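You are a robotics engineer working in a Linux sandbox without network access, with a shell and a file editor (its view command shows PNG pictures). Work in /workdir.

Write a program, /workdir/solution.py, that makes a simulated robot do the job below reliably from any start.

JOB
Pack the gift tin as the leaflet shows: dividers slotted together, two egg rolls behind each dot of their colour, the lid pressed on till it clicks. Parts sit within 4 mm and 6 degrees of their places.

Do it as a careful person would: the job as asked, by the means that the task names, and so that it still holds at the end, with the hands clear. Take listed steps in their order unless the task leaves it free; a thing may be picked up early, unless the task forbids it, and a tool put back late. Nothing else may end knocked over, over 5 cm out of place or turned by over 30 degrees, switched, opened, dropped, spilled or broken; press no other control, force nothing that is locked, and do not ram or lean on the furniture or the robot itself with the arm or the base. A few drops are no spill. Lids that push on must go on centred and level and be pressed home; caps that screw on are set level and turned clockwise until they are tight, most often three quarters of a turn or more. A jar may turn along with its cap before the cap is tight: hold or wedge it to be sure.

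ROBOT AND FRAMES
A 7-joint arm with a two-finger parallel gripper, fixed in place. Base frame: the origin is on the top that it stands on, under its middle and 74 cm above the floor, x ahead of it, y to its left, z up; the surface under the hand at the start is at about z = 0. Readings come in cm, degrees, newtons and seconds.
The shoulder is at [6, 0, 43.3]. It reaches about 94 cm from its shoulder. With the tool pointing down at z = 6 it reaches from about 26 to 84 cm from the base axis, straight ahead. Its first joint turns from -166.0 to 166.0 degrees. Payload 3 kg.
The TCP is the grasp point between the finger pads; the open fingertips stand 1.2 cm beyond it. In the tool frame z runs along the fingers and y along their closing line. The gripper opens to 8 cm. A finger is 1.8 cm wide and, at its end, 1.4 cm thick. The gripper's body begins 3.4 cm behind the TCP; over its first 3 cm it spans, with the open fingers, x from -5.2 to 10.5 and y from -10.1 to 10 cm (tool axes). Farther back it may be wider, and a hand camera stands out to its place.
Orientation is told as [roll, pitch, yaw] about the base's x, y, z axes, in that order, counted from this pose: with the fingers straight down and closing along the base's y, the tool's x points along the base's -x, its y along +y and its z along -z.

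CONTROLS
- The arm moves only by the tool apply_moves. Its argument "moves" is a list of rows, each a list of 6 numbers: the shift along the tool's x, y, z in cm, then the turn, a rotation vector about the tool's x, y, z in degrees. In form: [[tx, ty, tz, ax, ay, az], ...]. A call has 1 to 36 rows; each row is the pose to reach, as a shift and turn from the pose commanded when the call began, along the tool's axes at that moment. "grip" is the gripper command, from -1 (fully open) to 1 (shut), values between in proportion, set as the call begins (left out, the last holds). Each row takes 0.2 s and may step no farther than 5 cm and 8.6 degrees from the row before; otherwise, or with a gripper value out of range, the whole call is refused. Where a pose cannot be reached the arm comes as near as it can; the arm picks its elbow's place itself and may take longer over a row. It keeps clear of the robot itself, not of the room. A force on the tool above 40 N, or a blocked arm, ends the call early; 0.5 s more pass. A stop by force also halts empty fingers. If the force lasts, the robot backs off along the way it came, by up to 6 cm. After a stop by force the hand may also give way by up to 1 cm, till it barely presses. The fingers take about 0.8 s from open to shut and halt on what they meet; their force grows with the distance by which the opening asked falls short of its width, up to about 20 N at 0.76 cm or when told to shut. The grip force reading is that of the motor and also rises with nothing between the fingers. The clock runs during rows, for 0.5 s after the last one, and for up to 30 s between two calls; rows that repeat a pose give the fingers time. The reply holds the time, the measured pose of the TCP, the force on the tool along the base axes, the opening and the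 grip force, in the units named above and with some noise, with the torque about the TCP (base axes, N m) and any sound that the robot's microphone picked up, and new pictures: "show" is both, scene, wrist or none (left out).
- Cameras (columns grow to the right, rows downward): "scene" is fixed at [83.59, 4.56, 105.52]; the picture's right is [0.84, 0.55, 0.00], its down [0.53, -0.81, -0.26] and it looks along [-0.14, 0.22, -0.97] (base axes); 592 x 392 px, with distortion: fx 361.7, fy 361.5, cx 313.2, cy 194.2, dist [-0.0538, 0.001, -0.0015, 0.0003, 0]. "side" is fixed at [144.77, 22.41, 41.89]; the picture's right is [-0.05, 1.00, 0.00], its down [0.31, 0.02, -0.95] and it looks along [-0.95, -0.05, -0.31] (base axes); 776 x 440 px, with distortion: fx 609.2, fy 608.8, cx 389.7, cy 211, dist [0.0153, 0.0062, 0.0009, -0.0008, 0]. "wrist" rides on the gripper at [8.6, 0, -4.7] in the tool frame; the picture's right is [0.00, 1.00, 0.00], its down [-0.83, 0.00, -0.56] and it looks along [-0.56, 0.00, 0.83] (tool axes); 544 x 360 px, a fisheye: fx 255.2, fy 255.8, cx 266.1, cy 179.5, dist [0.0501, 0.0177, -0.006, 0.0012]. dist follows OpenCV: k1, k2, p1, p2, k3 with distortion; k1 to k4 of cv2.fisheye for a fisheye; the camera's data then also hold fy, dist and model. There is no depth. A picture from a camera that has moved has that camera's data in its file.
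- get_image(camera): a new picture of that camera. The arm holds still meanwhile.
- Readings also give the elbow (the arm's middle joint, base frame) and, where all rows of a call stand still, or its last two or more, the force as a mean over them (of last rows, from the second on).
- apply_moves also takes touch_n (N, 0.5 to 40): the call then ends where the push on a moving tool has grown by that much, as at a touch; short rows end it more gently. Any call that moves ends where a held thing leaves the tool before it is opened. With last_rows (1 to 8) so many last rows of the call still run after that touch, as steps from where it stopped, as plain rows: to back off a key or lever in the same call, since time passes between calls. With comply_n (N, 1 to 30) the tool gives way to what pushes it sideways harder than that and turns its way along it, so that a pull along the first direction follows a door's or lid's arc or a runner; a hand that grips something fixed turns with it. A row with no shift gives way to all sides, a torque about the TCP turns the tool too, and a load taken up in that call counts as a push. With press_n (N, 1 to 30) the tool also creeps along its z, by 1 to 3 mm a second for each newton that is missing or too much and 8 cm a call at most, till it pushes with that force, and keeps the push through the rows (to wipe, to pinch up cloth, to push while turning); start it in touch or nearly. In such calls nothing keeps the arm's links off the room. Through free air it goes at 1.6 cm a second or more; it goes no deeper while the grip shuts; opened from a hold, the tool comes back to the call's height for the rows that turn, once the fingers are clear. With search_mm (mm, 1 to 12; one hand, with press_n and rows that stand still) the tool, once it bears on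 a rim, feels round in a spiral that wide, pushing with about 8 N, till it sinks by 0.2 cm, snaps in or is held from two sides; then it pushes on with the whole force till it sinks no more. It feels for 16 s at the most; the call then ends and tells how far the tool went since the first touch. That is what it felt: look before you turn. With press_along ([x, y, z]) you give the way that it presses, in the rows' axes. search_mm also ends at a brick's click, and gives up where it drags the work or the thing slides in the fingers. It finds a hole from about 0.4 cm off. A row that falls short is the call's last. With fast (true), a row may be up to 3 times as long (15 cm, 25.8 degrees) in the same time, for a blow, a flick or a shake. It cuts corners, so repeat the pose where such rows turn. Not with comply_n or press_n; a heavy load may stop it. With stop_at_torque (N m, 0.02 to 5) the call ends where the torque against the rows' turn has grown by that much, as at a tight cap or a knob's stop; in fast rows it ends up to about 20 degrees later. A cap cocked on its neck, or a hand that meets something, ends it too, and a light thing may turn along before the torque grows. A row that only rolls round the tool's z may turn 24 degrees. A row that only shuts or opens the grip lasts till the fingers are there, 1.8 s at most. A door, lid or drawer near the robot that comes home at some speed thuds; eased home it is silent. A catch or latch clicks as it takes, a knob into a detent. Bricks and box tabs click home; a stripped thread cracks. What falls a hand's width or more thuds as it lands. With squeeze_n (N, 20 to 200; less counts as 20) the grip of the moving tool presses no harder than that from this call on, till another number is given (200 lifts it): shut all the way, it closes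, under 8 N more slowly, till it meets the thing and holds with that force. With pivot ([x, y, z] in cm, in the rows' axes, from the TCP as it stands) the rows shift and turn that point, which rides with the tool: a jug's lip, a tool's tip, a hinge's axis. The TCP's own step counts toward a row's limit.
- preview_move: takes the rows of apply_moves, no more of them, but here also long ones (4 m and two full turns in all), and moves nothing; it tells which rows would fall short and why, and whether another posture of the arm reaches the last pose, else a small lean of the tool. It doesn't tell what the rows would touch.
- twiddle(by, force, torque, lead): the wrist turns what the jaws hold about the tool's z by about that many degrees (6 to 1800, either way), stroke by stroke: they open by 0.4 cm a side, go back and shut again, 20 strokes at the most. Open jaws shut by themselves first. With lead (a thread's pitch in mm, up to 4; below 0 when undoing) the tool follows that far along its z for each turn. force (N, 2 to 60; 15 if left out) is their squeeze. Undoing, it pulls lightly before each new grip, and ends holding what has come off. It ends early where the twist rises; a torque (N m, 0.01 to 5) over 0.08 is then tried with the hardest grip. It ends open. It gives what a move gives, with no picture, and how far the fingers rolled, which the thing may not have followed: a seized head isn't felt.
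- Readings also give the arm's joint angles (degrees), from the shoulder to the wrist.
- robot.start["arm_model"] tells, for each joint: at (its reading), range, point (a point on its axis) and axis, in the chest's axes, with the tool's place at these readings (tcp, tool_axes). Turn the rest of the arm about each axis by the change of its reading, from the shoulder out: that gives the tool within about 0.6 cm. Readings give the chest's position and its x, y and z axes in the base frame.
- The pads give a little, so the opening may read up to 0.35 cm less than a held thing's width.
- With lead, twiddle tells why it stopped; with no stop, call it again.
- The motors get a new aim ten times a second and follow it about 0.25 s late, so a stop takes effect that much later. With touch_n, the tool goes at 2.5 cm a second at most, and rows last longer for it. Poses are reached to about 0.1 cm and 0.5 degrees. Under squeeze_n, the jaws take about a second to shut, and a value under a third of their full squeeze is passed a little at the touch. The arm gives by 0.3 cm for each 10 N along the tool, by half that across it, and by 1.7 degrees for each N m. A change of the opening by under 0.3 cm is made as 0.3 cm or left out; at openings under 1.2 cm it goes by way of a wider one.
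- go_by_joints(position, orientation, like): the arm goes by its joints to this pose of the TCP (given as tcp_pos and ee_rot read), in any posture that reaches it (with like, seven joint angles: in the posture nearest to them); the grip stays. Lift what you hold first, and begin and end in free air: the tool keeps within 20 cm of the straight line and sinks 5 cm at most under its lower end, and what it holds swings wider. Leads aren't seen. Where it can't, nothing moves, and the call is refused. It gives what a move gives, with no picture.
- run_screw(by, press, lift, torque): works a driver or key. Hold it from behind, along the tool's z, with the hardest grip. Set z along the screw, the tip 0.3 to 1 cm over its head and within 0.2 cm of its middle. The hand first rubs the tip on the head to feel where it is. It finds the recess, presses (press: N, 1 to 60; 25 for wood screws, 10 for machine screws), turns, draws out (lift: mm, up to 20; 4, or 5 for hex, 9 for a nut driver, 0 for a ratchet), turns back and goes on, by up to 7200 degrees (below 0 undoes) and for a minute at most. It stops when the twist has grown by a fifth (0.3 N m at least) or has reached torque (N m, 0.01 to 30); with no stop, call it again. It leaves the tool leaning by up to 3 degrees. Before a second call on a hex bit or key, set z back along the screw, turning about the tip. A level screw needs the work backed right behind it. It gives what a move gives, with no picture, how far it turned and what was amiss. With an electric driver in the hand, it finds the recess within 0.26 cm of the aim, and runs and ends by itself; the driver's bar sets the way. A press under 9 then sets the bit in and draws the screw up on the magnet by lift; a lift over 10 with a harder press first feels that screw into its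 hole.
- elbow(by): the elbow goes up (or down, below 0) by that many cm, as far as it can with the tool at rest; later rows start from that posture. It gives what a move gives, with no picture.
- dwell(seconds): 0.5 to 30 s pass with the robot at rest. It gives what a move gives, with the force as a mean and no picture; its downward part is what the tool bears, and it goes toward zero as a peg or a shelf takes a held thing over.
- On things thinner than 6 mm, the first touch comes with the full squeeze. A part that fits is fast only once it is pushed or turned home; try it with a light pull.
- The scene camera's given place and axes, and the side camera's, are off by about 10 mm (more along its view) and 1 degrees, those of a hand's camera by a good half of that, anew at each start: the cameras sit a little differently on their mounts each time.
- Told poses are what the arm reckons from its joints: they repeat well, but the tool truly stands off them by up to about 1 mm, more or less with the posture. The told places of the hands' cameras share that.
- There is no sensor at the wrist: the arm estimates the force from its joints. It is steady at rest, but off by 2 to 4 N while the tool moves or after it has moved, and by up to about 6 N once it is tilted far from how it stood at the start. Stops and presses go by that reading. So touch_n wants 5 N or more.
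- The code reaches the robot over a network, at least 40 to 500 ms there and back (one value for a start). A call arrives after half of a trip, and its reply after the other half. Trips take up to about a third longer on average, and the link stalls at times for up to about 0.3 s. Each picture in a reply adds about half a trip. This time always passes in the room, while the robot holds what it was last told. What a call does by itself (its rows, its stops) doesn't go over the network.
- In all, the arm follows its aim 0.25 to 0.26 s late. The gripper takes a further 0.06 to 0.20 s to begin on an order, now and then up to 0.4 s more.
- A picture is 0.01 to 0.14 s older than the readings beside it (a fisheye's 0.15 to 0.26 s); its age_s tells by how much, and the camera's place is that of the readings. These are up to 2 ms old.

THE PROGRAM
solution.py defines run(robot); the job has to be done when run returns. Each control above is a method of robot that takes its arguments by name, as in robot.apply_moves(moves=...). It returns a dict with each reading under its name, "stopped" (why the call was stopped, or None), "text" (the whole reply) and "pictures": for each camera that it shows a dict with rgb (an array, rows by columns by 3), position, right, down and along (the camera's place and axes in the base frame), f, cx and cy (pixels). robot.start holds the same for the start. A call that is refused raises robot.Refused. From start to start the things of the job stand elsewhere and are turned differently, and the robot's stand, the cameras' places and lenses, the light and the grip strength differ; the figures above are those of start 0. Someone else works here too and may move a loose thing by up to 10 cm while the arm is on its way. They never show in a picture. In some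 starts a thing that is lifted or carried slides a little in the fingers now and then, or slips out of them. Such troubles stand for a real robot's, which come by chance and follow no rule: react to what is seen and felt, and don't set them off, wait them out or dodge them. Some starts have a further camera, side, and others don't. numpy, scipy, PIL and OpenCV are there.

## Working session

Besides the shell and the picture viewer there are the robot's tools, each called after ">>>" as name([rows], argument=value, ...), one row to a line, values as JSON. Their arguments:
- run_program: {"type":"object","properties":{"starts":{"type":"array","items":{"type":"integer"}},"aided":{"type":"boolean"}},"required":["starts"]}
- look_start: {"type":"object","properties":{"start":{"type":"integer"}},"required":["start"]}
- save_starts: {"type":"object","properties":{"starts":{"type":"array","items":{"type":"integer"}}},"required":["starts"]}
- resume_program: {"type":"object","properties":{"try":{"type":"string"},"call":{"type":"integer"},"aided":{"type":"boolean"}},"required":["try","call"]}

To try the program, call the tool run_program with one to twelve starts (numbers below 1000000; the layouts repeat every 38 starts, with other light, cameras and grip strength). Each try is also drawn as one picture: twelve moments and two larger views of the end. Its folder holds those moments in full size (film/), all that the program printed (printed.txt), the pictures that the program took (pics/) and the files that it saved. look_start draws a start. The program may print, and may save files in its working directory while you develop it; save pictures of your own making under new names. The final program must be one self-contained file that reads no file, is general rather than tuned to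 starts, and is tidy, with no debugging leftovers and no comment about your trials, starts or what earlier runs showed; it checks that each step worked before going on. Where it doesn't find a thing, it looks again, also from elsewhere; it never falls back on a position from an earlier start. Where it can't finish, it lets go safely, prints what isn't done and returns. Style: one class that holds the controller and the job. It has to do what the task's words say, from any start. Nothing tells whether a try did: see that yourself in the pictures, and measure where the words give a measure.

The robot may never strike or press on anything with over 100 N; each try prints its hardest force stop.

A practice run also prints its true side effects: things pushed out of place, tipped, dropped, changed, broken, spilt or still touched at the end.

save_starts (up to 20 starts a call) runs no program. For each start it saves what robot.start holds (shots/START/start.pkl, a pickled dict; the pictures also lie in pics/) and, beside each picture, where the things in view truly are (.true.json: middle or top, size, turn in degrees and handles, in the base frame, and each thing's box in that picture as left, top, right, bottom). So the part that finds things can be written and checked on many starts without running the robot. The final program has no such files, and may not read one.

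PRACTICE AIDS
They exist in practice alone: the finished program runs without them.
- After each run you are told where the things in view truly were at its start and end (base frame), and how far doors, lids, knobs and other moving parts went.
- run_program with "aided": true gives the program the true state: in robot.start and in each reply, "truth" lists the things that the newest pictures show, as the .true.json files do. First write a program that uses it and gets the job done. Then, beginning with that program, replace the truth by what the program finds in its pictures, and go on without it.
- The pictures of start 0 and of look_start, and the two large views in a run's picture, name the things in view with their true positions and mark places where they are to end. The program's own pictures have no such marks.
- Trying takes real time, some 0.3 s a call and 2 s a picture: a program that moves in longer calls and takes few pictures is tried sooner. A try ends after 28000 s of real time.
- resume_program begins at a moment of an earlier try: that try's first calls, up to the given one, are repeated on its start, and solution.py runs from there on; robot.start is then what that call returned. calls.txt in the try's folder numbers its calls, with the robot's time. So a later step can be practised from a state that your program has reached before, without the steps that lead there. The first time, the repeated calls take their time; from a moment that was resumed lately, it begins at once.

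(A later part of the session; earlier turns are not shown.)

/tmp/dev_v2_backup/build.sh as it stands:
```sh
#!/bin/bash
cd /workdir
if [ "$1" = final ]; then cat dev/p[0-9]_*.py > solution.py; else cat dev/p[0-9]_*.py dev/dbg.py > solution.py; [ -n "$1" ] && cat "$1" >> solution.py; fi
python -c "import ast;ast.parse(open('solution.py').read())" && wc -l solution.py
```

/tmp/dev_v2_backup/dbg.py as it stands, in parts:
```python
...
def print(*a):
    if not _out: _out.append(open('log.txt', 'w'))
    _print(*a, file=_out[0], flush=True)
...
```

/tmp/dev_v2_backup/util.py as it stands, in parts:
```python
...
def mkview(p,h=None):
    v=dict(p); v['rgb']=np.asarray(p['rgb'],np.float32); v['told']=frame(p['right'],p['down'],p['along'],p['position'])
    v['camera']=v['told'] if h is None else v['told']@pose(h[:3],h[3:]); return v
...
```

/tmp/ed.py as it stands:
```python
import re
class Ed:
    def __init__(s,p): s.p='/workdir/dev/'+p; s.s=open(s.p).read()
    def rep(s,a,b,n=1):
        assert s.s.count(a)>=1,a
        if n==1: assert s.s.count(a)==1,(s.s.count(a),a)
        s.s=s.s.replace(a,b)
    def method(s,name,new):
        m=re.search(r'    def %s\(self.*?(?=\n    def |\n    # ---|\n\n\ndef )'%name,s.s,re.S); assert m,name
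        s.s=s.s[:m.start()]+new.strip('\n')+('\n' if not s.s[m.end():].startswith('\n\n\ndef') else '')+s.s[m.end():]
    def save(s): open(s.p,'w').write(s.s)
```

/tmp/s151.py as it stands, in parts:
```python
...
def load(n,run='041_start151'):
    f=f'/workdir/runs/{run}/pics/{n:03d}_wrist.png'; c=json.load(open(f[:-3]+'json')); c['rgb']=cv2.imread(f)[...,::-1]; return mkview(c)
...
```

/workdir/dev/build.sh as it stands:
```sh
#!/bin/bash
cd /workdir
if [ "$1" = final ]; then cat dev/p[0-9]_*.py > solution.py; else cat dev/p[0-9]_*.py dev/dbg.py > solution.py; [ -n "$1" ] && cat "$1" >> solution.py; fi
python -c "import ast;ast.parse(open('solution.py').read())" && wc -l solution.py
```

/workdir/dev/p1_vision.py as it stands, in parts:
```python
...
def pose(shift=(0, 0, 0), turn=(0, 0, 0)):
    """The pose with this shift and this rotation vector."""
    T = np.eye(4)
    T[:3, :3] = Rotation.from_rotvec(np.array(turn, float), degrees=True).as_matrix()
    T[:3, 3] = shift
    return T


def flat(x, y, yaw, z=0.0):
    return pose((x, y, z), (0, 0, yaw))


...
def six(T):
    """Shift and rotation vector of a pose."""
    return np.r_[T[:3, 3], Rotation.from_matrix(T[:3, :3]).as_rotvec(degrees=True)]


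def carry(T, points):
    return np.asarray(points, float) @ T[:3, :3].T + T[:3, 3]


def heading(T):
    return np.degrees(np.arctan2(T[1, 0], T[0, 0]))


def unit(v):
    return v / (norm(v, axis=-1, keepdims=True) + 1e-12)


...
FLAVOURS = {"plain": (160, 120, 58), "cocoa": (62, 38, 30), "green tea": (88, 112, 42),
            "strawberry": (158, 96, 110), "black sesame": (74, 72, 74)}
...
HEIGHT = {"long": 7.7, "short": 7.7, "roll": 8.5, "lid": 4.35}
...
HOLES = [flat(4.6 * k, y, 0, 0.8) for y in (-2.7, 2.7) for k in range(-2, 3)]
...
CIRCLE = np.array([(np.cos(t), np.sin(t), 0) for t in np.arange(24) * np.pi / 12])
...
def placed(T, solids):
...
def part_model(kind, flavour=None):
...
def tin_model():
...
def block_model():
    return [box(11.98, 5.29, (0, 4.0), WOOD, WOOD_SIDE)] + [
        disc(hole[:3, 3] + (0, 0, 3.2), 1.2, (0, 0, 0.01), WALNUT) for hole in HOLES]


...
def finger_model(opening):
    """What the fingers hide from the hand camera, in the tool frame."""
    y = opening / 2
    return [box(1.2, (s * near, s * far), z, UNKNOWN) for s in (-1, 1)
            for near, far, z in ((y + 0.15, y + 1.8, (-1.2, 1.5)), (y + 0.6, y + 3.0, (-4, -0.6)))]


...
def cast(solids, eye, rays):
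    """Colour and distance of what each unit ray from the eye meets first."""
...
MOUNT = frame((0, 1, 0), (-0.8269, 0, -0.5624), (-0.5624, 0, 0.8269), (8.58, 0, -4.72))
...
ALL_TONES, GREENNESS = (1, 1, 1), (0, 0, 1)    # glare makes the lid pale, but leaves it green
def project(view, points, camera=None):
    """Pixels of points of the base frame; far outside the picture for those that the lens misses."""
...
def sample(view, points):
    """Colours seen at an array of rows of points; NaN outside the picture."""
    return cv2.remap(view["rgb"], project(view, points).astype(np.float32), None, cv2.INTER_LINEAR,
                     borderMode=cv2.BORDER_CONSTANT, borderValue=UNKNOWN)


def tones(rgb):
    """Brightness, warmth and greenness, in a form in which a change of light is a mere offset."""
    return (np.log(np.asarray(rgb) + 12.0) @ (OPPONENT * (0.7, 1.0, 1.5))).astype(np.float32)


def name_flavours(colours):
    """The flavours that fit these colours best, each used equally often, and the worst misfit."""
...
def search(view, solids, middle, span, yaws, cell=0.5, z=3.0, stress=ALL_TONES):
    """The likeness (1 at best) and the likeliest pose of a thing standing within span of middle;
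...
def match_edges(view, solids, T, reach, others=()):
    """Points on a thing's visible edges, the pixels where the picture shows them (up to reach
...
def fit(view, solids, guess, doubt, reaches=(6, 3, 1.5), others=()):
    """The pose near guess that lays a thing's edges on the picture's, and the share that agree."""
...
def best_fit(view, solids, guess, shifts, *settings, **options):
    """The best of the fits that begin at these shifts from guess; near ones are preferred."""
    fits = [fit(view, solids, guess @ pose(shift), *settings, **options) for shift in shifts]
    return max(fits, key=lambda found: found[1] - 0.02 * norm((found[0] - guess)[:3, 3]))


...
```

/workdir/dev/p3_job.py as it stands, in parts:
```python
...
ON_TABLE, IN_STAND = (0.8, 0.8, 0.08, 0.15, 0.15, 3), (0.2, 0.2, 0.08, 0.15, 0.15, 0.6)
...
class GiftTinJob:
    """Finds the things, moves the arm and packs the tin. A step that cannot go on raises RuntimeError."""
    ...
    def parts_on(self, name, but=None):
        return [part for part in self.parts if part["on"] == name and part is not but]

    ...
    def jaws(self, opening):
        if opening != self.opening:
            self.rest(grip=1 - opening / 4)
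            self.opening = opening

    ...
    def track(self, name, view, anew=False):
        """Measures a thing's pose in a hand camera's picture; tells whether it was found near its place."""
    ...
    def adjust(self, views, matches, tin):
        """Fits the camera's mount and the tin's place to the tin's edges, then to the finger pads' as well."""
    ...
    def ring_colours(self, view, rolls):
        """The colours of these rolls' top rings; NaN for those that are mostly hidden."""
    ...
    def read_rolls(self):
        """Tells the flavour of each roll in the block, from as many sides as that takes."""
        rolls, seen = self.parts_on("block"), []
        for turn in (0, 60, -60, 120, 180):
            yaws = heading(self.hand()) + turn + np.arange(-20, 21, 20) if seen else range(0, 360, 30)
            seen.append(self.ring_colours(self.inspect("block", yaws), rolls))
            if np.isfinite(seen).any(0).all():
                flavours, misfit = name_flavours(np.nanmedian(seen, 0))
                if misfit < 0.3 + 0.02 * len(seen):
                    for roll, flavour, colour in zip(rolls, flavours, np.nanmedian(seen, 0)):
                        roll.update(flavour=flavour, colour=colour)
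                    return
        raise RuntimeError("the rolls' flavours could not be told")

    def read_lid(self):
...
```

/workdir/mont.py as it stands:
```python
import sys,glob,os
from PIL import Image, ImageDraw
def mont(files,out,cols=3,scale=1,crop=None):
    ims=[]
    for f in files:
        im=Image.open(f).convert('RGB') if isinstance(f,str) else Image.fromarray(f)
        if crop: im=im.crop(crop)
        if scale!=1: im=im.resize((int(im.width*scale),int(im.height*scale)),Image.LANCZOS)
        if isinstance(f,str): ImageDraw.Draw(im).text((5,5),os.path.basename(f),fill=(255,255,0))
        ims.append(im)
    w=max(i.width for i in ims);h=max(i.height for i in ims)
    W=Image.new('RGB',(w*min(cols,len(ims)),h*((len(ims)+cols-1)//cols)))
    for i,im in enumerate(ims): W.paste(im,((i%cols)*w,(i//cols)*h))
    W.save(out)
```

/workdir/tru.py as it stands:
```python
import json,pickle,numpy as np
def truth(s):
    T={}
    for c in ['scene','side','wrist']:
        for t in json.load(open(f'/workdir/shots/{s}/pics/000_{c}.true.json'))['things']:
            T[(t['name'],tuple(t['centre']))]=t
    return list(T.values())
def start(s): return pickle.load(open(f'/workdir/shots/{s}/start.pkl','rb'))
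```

View /workdir/v/f180.png

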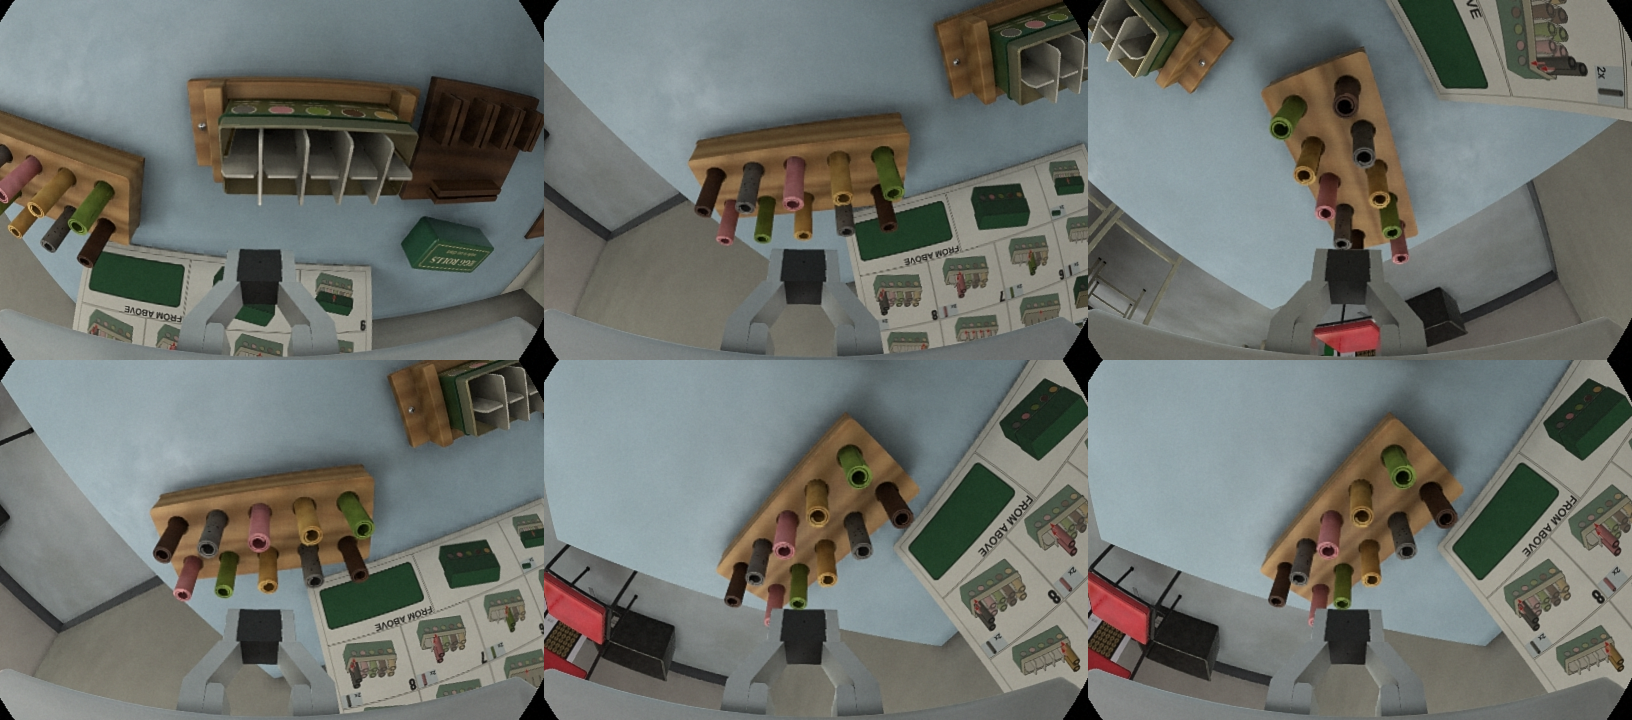

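```bash
cd /workdir; grep -n "def model" -A26 dev/p3_job.py; grep -n "def hand_model" -A16 dev/p1_vision.py; grep -n "def block_model" -A8 dev/p1_vision.py; grep -n "HOLES\b" dev/p1_vision.py | head -3; grep -n "def track(" -A24 dev/p3_job.py; sed -n '/def run/,$p' dev/p3_job.py | head -60
cat > /tmp/f180.py <<'E'
import sys; sys.path.insert(0,'/workdir/dev')
from util import *
import json
from PIL import Image
P=np.array([[73.5,33.8],[67.3,30.4],[80.2,25.6],[64.8,37.0],[63.0,32.0],[77.8,32.2],[71.6,28.8],[82.1,30.6],[69.2,35.4],[75.9,27.2]])
N=['plain','plain','cocoa','cocoa','green tea','green tea','strawberry','strawberry','black sesame','black sesame']
seen=[]
for n in (215,217,219,222,224):
    p=json.load(open(f'/workdir/runs/044_start180/pics/{n}_wrist.json')); p['rgb']=np.array(Image.open(f'/workdir/runs/044_start180/pics/{n}_wrist.png').convert('RGB'))
    v=mkview(p)
    solids=sum([placed(flat(x,y,0,0.85),part_model('roll',f)) for (x,y),f in zip(P-P.mean(0),N)],[])
    T0=flat(*P.mean(0),0)
    T,sh=max([fit(v,solids,T0@pose((a,b,0)),(1,1,1,1,1,2),(8,4,2,1.5),[]) for a in (-.6,0,.6) for b in (-.6,0,.6)],key=lambda r:r[1])
    ring=0.72*CIRCLE+(0,0,HEIGHT['roll']+.85)
    pts=np.array([carry(T@flat(x,y,0),ring) for x,y in P-P.mean(0)])
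    col=np.percentile(sample(v,pts),65,axis=1); seen.append(col)
    hand=v['told']@inv(MOUNT); eye=v['camera'][:3,3]
    hid=np.isfinite(cast(placed(hand,hand_model(0)),eye,unit(pts-eye).reshape(-1,3))[1]).reshape(10,-1).mean(1)
    f,m=name_flavours(col)
    s,k=tones(col),tones([FLAVOURS[x] for x in N])
    print(n,round(sh,2),six(inv(T0)@T),f==N,round(m,2),'hid',hid,'\n   mis',norm(s-s.mean(0)-k+k.mean(0),axis=1))
print(np.median(seen,0), name_flavours(np.median(seen,0)))
E
python /tmp/f180.py
```

```text
39:    def model(self, name, but=None):
40-        """A thing's solids in its own frame, with the parts that it holds."""
41-        solids = {"tin": tin_model, "rack": rack_model, "block": block_model, "leaflet": leaflet_model,
42-                  "lid": list, "hand": lambda: finger_model(self.state["grip_width"])}[name]()
43-        if name == "tin":
44-            solids += dots_model(self.dots)
45-        for part in self.parts_on(name, but):
46-            solids += placed(part["at"], part_model(part["kind"], part["flavour"]))
47-        return solids
48-
49-    def obstacles(self, but=None):
50-        shapes = {"tin": [(10.3, 4.2, (0, 4)), (6.8, 2.75, (0, RIM)), (200, (36, 60), (0, 150))],
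51-                  "rack": [(8, (-3.5, 10.4), (0, 3.4))], "block": [(12, 5.3, (0, 4))], "lid": [],
52-                  "leaflet": [(21, (14, 17), (0, 25))]}
53-        found = [obstacle(T, *shape) for name, T in self.places.items() if name != but for shape in shapes[name]]
54-        if "leaflet" in self.places:
55-            found.append(obstacle(self.places["leaflet"] @ LEAFLET_FACE, 21, (0, 30.4), (-3, 0)))
56-        else:
57-            found.append(obstacle(pose(), 200, 200, (0, 24)))
58-        for part in self.parts:
59-            if part["on"] in self.places and part["on"] != but:
60-                (x, y), r = HALF[part["kind"]], 0.5 * (part["kind"] == "roll")
61-                found.append(obstacle(self.where(part), x - r, y - r, (r, HEIGHT[part["kind"]] - r), r))
62-        return found
63-
64-    # ------------------------------------------------------------ moving
65-
171:def block_model():
172-    return [box(11.98, 5.29, (0, 4.0), WOOD, WOOD_SIDE)] + [
173-        disc(hole[:3, 3] + (0, 0, 3.2), 1.2, (0, 0, 0.01), WALNUT) for hole in HOLES]
174-
175-
176-def leaflet_model():
177-    """The printed face, in a frame at the middle of its foot; it leans back toward +y."""
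178-    solids = [box(21, (0, 30.4), (-0.1, 0), PAPER), box((5.9, 19.7), (1.8, 7.6), (0, 0.02), GREEN_SIDE)]
179-    for x, y in (((-6.7, 1.7), (2.0, 8.3)), ((-18, -12.5), (4, 7)), ((-19.3, -11.5), (19.7, 24))):
79:HOLES = [flat(4.6 * k, y, 0, 0.8) for y in (-2.7, 2.7) for k in range(-2, 3)]
173:        disc(hole[:3, 3] + (0, 0, 3.2), 1.2, (0, 0, 0.01), WALNUT) for hole in HOLES]
320:    def track(self, name, view, anew=False):
321-        """Measures a thing's pose in a hand camera's picture; tells whether it was found near its place."""
322-        solids, old = self.model(name), self.places[name]
323-        if name == "tin" and not anew:
324-            T, share = fit(view, solids, old, IN_STAND, others=view["hidden"])
325-            if share > 0.25:
326-                self.places[name] = T
327-            return share > 0.25 or self.parts[-1]["on"] == "hand"    # the held lid may hide the tin
328-        shifts = [(x, 0, 0) for x in (np.arange(-3, 4) * 0.8 if name == "lid" else (0,))]
329-        T, share = (old, 0.0) if anew else best_fit(view, solids, old, shifts, ON_TABLE, others=view["hidden"])
330-        yaws = heading(old) - 90 + np.arange(0, 360 if name == "rack" and name not in self.known else 180, 10)
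331-        tiles = [((0, 0), 12)] + [(step, 5) for step in itertools.product((-5.5, 5.5), repeat=2)]
332-        for (step, span), stress in itertools.product(tiles, [GREENNESS] * (name == "lid") + [ALL_TONES]):
333-            if share > 0.55 and (name != "lid" or any(step)):
334-                break
335-            _, rough = search(view, solids, old[:2, 3] + step, span, yaws, stress=stress)
336-            turns = heading(rough) + np.arange(-6, 7, 3)
337-            _, rough = search(view, solids, rough[:2, 3], 1.5, turns, 0.4, stress=stress)
338-            moved, better = best_fit(view, solids, rough, shifts, ON_TABLE, others=view["hidden"])
339-            if better > max(share + 0.06, 0.5 * any(step)):
340-                T, share = moved, better
341-        if share > 0.38:
342-            self.places[name] = flat(T[0, 3], T[1, 3], heading(T), T[2, 3])
343-        return share > 0.38
344-
    def run(self):
        try:
            self.work()
        except (RuntimeError, self.robot.Refused) as trouble:
            for part in self.parts_on("hand"):
                self.set_back(part)
            left = [f"{part['flavour'] or ''} {NAMES[part['kind']]}".strip()
                    for part in self.parts if "done" not in part]
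            print(f"Not done, as {trouble}. Still to be packed: {', '.join(left)}.")
        self.move(raised(self.hand(), 8))


def run(robot):
    GiftTinJob(robot).run()
Traceback (most recent call last):
  File "/tmp/f180.py", line 18, in <module>
    hid=np.isfinite(cast(placed(hand,hand_model(0)),eye,unit(pts-eye).reshape(-1,3))[1]).reshape(10,-1).mean(1)
                                     ^^^^^^^^^^
NameError: name 'hand_model' is not defined. Did you mean: 'pad_model'?
```

```bash
cd /workdir; sed -i 's/hand_model(0)/finger_model(0)/' /tmp/f180.py; python /tmp/f180.py; grep -n "def finger_model" -A12 dev/p1_vision.py; sed -n '/def work/,/def run/p' dev/p3_job.py
```

```text
215 0.5 [ 0.28  0.2  -0.98  0.23  0.13 -0.46] True 0.27 hid [0. 0. 0. 0. 0. 0. 0. 0. 0. 0.] 
   mis [0.21 0.09 0.15 0.14 0.17 0.27 0.15 0.16 0.14 0.15]
217 0.39 [-0.23 -0.08 -0.9  -0.03  0.26 -0.32] True 0.36 hid [0.   0.   0.58 0.   0.   0.   0.   0.67 0.   0.  ] 
   mis [0.13 0.09 0.36 0.1  0.19 0.27 0.16 0.17 0.16 0.18]
219 0.45 [ 0.22  0.04 -0.97  0.32 -0.12 -0.56] True 0.23 hid [0. 0. 0. 0. 0. 0. 0. 0. 0. 0.] 
   mis [0.13 0.11 0.19 0.09 0.18 0.23 0.15 0.16 0.14 0.13]
222 0.4 [ 0.15 -0.04 -1.03  0.41 -0.   -0.55] True 0.33 hid [0. 0. 0. 0. 0. 0. 0. 1. 0. 0.] 
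   mis [0.15 0.16 0.21 0.08 0.21 0.27 0.19 0.33 0.16 0.18]
224 0.41 [ 0.15 -0.02 -1.03  0.47 -0.04 -0.52] True 0.33 hid [0. 0. 0. 0. 0. 0. 0. 1. 0. 0.] 
   mis [0.16 0.16 0.21 0.09 0.22 0.3  0.18 0.33 0.15 0.18]
[[158.46 126.35  76.67]
 [140.6  109.97  60.11]
 [ 72.81  56.85  48.28]
 [ 56.82  41.74  33.35]
 [ 88.21 103.59  52.11]
 [ 97.07 110.8   61.75]
 [156.92 106.28 105.29]
 [150.09 114.56 112.69]
 [ 75.73  74.08  68.22]
 [ 92.86  89.2   83.9 ]] (['plain', 'plain', 'cocoa', 'cocoa', 'green tea', 'green tea', 'strawberry', 'strawberry', 'black sesame', 'black sesame'], np.float32(0.2786244))
186:def finger_model(opening):
187-    """What the fingers hide from the hand camera, in the tool frame."""
188-    y = opening / 2
189-    return [box(1.2, (s * near, s * far), z, UNKNOWN) for s in (-1, 1)
190-            for near, far, z in ((y + 0.15, y + 1.8, (-1.2, 1.5)), (y + 0.6, y + 3.0, (-4, -0.6)))]
191-
192-
193-def pad_model():
194-    """The outer corners of the dark pads of the wide open fingers, in the tool frame."""
195-    return [box((0.89, 0.9), (s * 4.4, s * 4.97), (-0.1, 0.97), RUBBER) for s in (-1, 1)]
196-
197-
198-def cast(solids, eye, rays):
    def work(self):
        views = self.calibrate()
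        self.read_dots(views)
        self.track_leaflet(views)
        self.inspect("rack")
        long, *shorts = self.parts_on("rack")
        self.pack(long, flat(0, 0, 0, FLOOR))
        shorts.sort(key=lambda part: -norm((self.where(part)[:3, 3] - SHOULDER)[:2]))
        for k, part in enumerate(shorts):
            if k == 2 and norm((self.where(shorts[3])[:3, 3] - SHOULDER)[:2]) < 25:
                self.draw_out_rack(shorts[3])
            self.pack(part, flat((k - 1.5) * PITCH, 0, 90, FLOOR))
        self.read_rolls()
        for k, flavour in enumerate(self.dots):
            for y, part in zip((1.3, -1.3), [p for p in self.parts_on("block") if p["flavour"] == flavour]):
                self.pack(part, flat((k - 2) * PITCH, y, 0, FLOOR))
        self.read_lid()
        self.pack(self.parts[-1], flat(0, 0, 0, 6.2))

    def set_back(self, part):
        """Sets a held part back where it was taken, or else down where the hand is."""
        posture, low = part["taken"]
        if not (self.travel(posture) and self.settle(raised(low, (self.hand() - low)[2, 3]))):
            low = raised(self.hand(), -self.where(part)[2, 3])
        above = self.hand()
        self.move(low, 0.5, touch_n=6)
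        self.jaws(JAWS[part["kind"]][0])
        self.move(raised(self.hand(), (above - self.hand())[2, 3]), 2.0)

    def run(self):
```

```bash
cd /workdir; sed -n '/def __init__/,/def model/p' dev/p3_job.py; sed -n '/def calibrate/,/def read_dots/p' dev/p3_job.py; ls runs/044_start180/pics | grep png | head -20 | tr '\n' ' '
cat > /tmp/g180.py <<'E'
import sys; sys.path.insert(0,'/workdir/dev')
from util import *
import json
from PIL import Image
P=np.array([[73.5,33.8],[67.3,30.4],[80.2,25.6],[64.8,37.0],[63.0,32.0],[77.8,32.2],[71.6,28.8],[82.1,30.6],[69.2,35.4],[75.9,27.2]])
N=['plain','plain','cocoa','cocoa','green tea','green tea','strawberry','strawberry','black sesame','black sesame']
def load(n):
    p=json.load(open(f'/workdir/runs/044_start180/pics/{n}_wrist.json')); p['rgb']=np.array(Image.open(f'/workdir/runs/044_start180/pics/{n}_wrist.png').convert('RGB')); return mkview(p)
d=P[7]-P[3]; B=flat(*P.mean(0),np.degrees(np.arctan2(d[1],d[0])))
solids=block_model()+sum([placed(h,part_model('roll',None)) for h in HOLES],[])
ims=[]
for n in (215,217,219,222):
    v=load(n)
    T,sh=fit(v,solids,B,(1,1,1,1,1,2),(8,4,2,1.5),[])
    v['camera']=B@inv(T)@v['told']; print(n,sh,six(inv(v['told'])@v['camera']))
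    hid=placed(v['told']@inv(MOUNT),finger_model(0))
    _,rough=search(v,solids,B[:2,3],12,heading(B)-90+np.arange(0,180,10),stress=ALL_TONES)
    _,rough=search(v,solids,rough[:2,3],1.5,heading(rough)+np.arange(-6,7,3),0.4,stress=ALL_TONES)
    T,sh=best_fit(v,solids,rough,[(0,0,0)],ON_TABLE,others=hid)
    print('   track',sh,six(inv(B)@rough),six(inv(B)@T))
    ring=0.72*CIRCLE+(0,0,HEIGHT['roll'])
    pts=np.array([carry(T@h,ring) for h in HOLES]); col=np.percentile(sample(v,pts),65,axis=1)
    print('   ',name_flavours(col))
    im=cv2.resize(v['rgb'].astype(np.uint8),None,fx=3,fy=3,interpolation=cv2.INTER_CUBIC)
    uv=project(v,pts).reshape(-1,2)
    for u,w in uv: cv2.circle(im,(int(u*3+1),int(w*3+1)),1,(0,255,255),-1)
    c=uv.mean(0).astype(int)*3; ims.append(im[max(c[1]-300,0):,max(c[0]-400,0):][:520,:800])
W=Image.new('RGB',(1600,1040))
for k,im in enumerate(ims): W.paste(Image.fromarray(im),(k%2*800,k//2*520))
W.save('/workdir/v/g180.png')
E
python /tmp/g180.py
```

```text
    def __init__(self, robot):
        self.robot, self.state = robot, robot.start
        self.lens = np.eye(4)    # the hand camera's true place, from its told one
        self.tie = np.eye(4)     # the tool's pose as the hand camera reckons it, from its told one
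        self.opening = self.state["grip_width"]
        self.places = {}         # tin, rack, block, lid, leaflet
        self.known = set()       # the things that have been seen from near by
        self.ruled_out = []      # spots that only looked like a thing from afar
        self.dots = []           # their flavours, from left to right
        self.clicked = False
        self.parts = [dict(kind="short" if k else "long", flavour=None, on="rack", at=slot)
                      for k, slot in enumerate(RACK_SLOTS)]
        self.parts += [dict(kind="roll", flavour=None, on="block", at=hole) for hole in HOLES]
        self.parts += [dict(kind="lid", flavour=None, on="lid", at=np.eye(4))]

    # ------------------------------------------------------------ what is where

    def where(self, part):
        return (self.hand() if part["on"] == "hand" else self.places[part["on"]]) @ part["at"]

    def parts_on(self, name, but=None):
        return [part for part in self.parts if part["on"] == name and part is not but]

    def model(self, name, but=None):
    def calibrate(self):
        """Looks at the tin from all round; from that, finds it and how the hand camera sits on its mount."""
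        for _ in range(3):
            self.survey()
            views, matches, tin = [], [], self.places["tin"]
            for yaw, tilt, aside in ((0, 25, 5), (90, 0, -5), (135, 15, 6), (180, 25, -5), (270, 0, 5), (315, 15, -6)):
                yaws = heading(tin) + yaw + np.array([-15, 0, 15])
                view = self.look_at(carry(tin, (0, 0, 5)), yaws, 24, [tilt], aside)
                if view is None:
                    continue
                likeness, T = search(view, tin_model(), tin[:2, 3], 6, heading(tin) + np.arange(-12, 13, 3), 0.4)
                T, share = fit(view, tin_model(), T, (1, 1, 1, 1, 1, 3), (7, 4, 2), view["hidden"])
                if likeness > 0.55 and share > 0.45:
                    tin = flat(T[0, 3], T[1, 3], heading(T))
                    views.append(view)
                    matches.append(match_edges(view, tin_model(), T, 2, view["hidden"]))
                elif not views:
                    break
            if len(views) >= 4:
                break
            self.ruled_out.append(("tin", self.places.pop("tin")))
            self.places.pop("leaflet")
        else:
            raise RuntimeError("the tin was not found")
        return self.adjust(views, matches, tin)

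    def adjust(self, views, matches, tin):
        """Fits the camera's mount and the tin's place to the tin's edges, then to the finger pads' as well."""
        tools = [view["told"] @ inv(MOUNT) for view in views]

        def poses(x):
            return [pose(slack) @ tin @ flat(*x[6:9]) for slack in x[9:].reshape(-1, 3)] + tools

        x, doubt = np.zeros(9 + 3 * len(views)), np.r_[[1.5] * 6, 2, 2, 3, [0.03] * 3 * len(views)]
        for scale, reach in ((30, 0), (4, 0), (1, 6), (4, 2), (1, 0), (0.8, 0)):
            x = solve(lambda v: np.concatenate([misses(view, match, T, view["told"] @ pose(v[:3], v[3:6]))
                                                for view, match, T in zip(views * 2, matches, poses(v))]),
                      np.concatenate([match[3] for match in matches]), doubt, x, scale)
            self.lens = pose(x[:3], x[3:6])
            views = [dict(view, camera=view["told"] @ self.lens) for view in views]
            if reach:
                matches = [match_edges(view, tin_model(), T, 1.5, view["hidden"]) for view, T in zip(views, poses(x))]
                matches += [match_edges(view, pad_model(), T, reach) for view, T in zip(views, tools)]
        self.places["tin"] = tin @ flat(*x[6:9])
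        self.known.add("tin")
        return views

    def read_dots(self, views):
000_scene.png 000_side.png 000_wrist.png 001_scene.png 004_wrist.png 006_wrist.png 009_wrist.png 011_wrist.png 014_wrist.png 017_wrist.png 020_wrist.png 024_wrist.png 038_wrist.png 052_wrist.png 062_wrist.png 075_wrist.png 088_wrist.png 097_wrist.png 111_wrist.png 126_wrist.png 215 0.8441247002398081 [ 0.08  0.44 -0.89  0.04  0.15 -0.59]
   track 0.842985842985843 [-0.  0.  0.  0.  0.  0.] [ 0.    0.   -0.    0.    0.01 -0.01]
    (['green tea', 'plain', 'strawberry', 'black sesame', 'cocoa', 'cocoa', 'black sesame', 'plain', 'green tea', 'strawberry'], np.float32(0.24660489))
217 0.7683741648106904 [ 0.19  0.4  -0.83 -0.3  -0.12 -0.73]
   track 0.8062418725617685 [-0.  0.  0.  0.  0.  0.] [ 0.    0.   -0.01 -0.    0.    0.03]
    (['green tea', 'plain', 'strawberry', 'black sesame', 'cocoa', 'cocoa', 'black sesame', 'plain', 'green tea', 'strawberry'], np.float32(0.36680096))
219 0.8219616204690832 [ 0.06  0.45 -0.85  0.05  0.27 -0.61]
   track 0.8150163220892275 [-0.  0.  0.  0.  0.  0.] [-0.  0. -0.  0.  0. -0.]
    (['green tea', 'plain', 'strawberry', 'black sesame', 'cocoa', 'cocoa', 'black sesame', 'plain', 'green tea', 'strawberry'], np.float32(0.2487171))
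222 0.7405857740585774 [ 0.14  0.43 -0.84 -0.09 -0.02 -0.66]
   track 0.7768691588785047 [-0.  0.  0.  0.  0.  0.] [ 0.    0.   -0.01  0.    0.01  0.02]
    (['green tea', 'plain', 'strawberry', 'black sesame', 'cocoa', 'cocoa', 'black sesame', 'plain', 'green tea', 'strawberry'], np.float32(0.32334334))
```

View /workdir/v/g180.png

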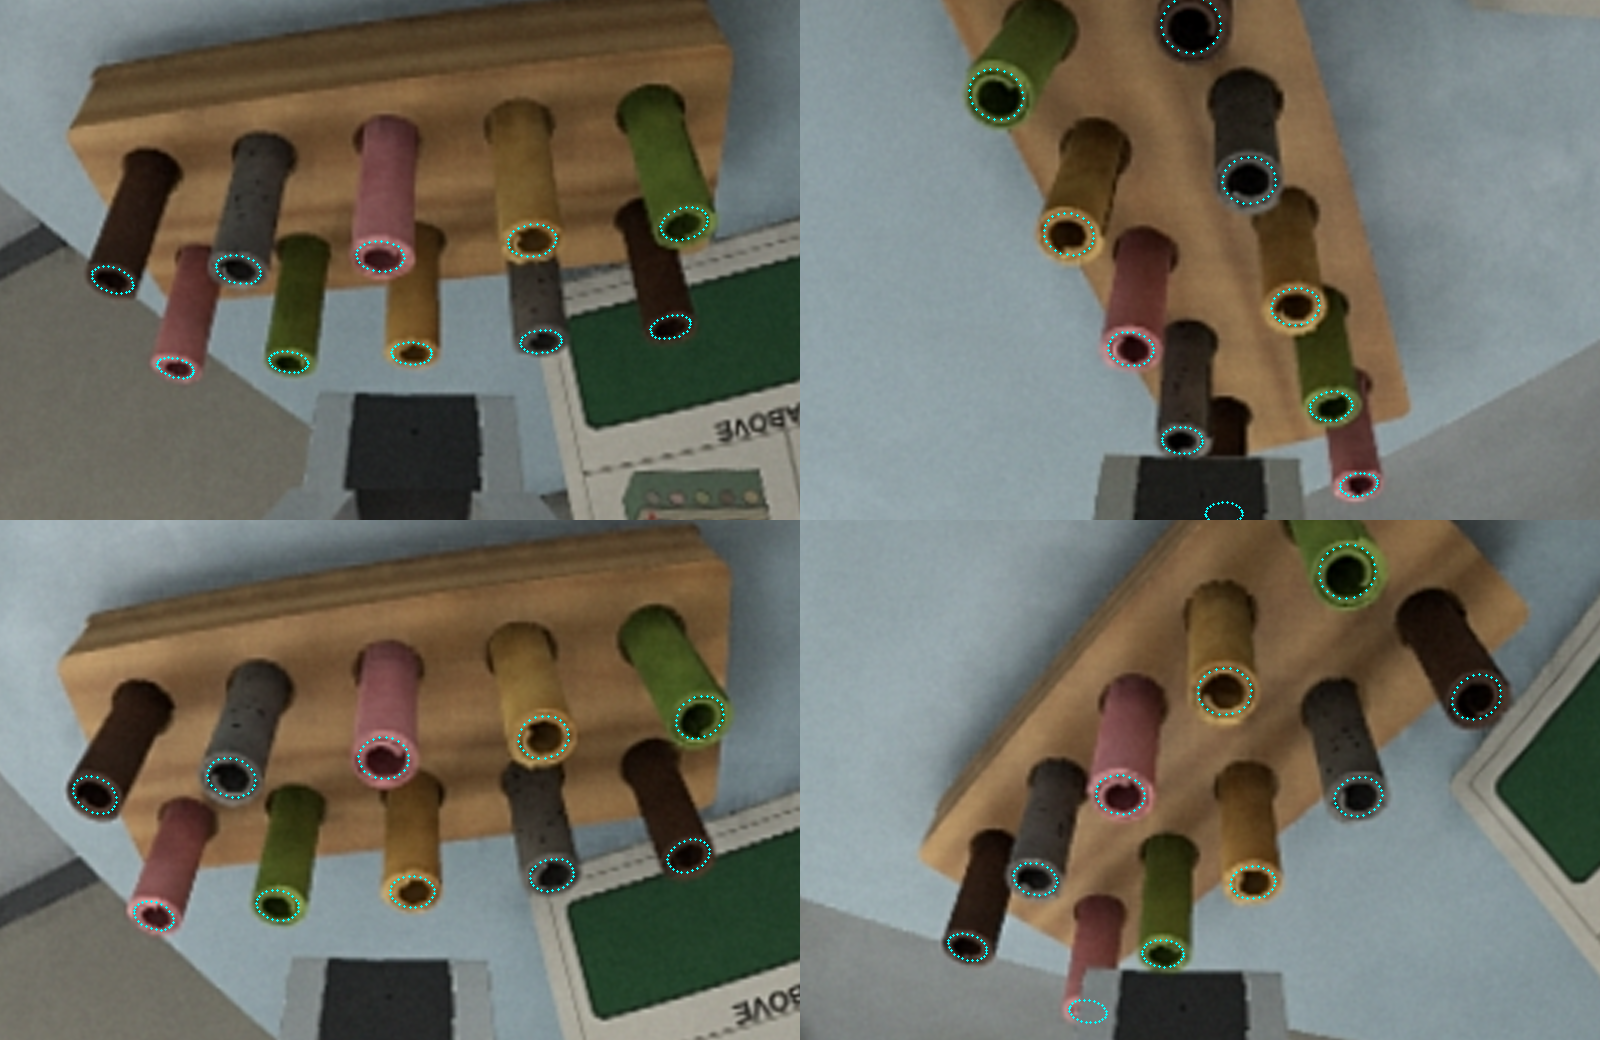

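```bash
cd /workdir; cat > /tmp/h180.py <<'E'
import sys; sys.path.insert(0,'/workdir/dev')
from util import *
import json
from PIL import Image
def load(n):
    p=json.load(open(f'/workdir/runs/044_start180/pics/{n:03d}_wrist.json')); p['rgb']=np.array(Image.open(f'/workdir/runs/044_start180/pics/{n:03d}_wrist.png').convert('RGB')); return mkview(p)
for n in (215,217,219,222,224): print(n,carry(load(n)['told'],(0,0,27)))
class R: start=dict(grip_width=8.0)
j=GiftTinJob(R); views=[];matches=[]; tin=flat(43,26.8,0)
for n in (4,6,9,11,14,17,20):
    v=load(n); v['hidden']=placed(v['told']@inv(MOUNT),finger_model(8))
    if norm(carry(v['told'],(0,0,24))[:2]-tin[:2,3])>8: print('skip',n); continue
    l,T=search(v,tin_model(),tin[:2,3],6,heading(tin)+np.arange(-12,13,3),0.4)
    T,sh=fit(v,tin_model(),T,(1,1,1,1,1,3),(7,4,2),v['hidden']); print(n,l,sh)
    if l>0.55 and sh>0.45: views.append(v); matches.append(match_edges(v,tin_model(),T,2,v['hidden']))
j.adjust(views,matches,tin); print('lens',six(j.lens),six(j.places['tin']))
j.places['block']=flat(72.55,31.27,-20.3); j.known.add('block'); seen=[]
for n in (215,217,219,222,224):
    v=load(n); v['camera']=v['told']@j.lens; v['hidden']=placed(v['told']@inv(MOUNT),finger_model(0))
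    print(n,j.track('block',v,anew=True),six(j.places['block']))
    seen.append(j.ring_colours(v,j.parts_on('block'))); print('  nan',np.isnan(seen[-1][:,0]).astype(int))
    if np.isfinite(seen).any(0).all(): print('  ',name_flavours(np.nanmedian(seen,0)))
E
python /tmp/h180.py
```

```text
215 [71.05 30.79  4.09]
217 [72.53 31.42  4.07]
219 [72.55 31.42  4.02]
222 [72.49 31.53  4.13]
224 [72.49 31.53  4.13]
4 0.7577319741249084 0.7284671532846715
6 0.6871348023414612 0.8299866131191432
9 0.6218087077140808 0.7103064066852368
11 0.7288490533828735 0.749271137026239
14 0.6937270164489746 0.733044733044733
17 0.7160860300064087 0.7223837209302325
skip 20
lens [ 0.25  0.29 -0.93 -0.47 -0.09 -0.38] [43.03 26.9   0.    0.    0.   -0.15]
215 True [ 72.53  31.36   0.07   0.     0.   -20.59]
  nan [0 0 0 0 0 0 1 1 1 0]
217 True [ 72.53  31.41   0.04   0.     0.   -20.57]
  nan [0 0 0 1 1 0 0 0 1 1]
219 True [ 72.56  31.35   0.07   0.     0.   -20.62]
  nan [0 0 0 0 0 0 0 0 1 0]
222 True [ 72.51  31.38   0.06   0.     0.   -20.52]
  nan [0 0 0 0 0 0 0 0 1 1]
224 True [ 72.51  31.38   0.06   0.     0.   -20.52]
  nan [0 0 0 0 0 0 0 0 1 1]
```

```bash
cd /tmp; grep -n "def jaws" -A12 /workdir/dev/p3_job.py; python - <<'E'
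from ed import Ed
e=Ed('p3_job.py')
e.rep('''                    return
        raise RuntimeError("the rolls' flavours could not be told")''','''                    return
            self.jaws(8 * (len(seen) % 2))    # open and shut fingers hide different rolls
        raise RuntimeError("the rolls' flavours could not be told")''')
e.save()
E
cd /workdir; dev/build.sh final; diff solution.py dev/final_v3.py; cp solution.py dev/final_v4.py
```

```text
121:    def jaws(self, opening):
122-        if opening != self.opening:
123-            self.rest(grip=1 - opening / 4)
124-            self.opening = opening
125-
126-    def squeeze(self):
127-        """The grip force; a small one is read several times over."""
128-        force = self.state["gripper_force"]
129-        return force if force > 1.0 else np.mean([force] + [self.rest()["gripper_force"] for _ in range(3)])
130-
131-    def grip(self, kind):
132-        """Shuts on a part. The jaws would crush a roll if asked for a millimetre under its width, so they
133-        stop short of it and are then asked for a small change, which they make as their least step."""
1342 solution.py
987d986
<             self.jaws(8 * (len(seen) % 2))    # open and shut fingers hide different rolls
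```

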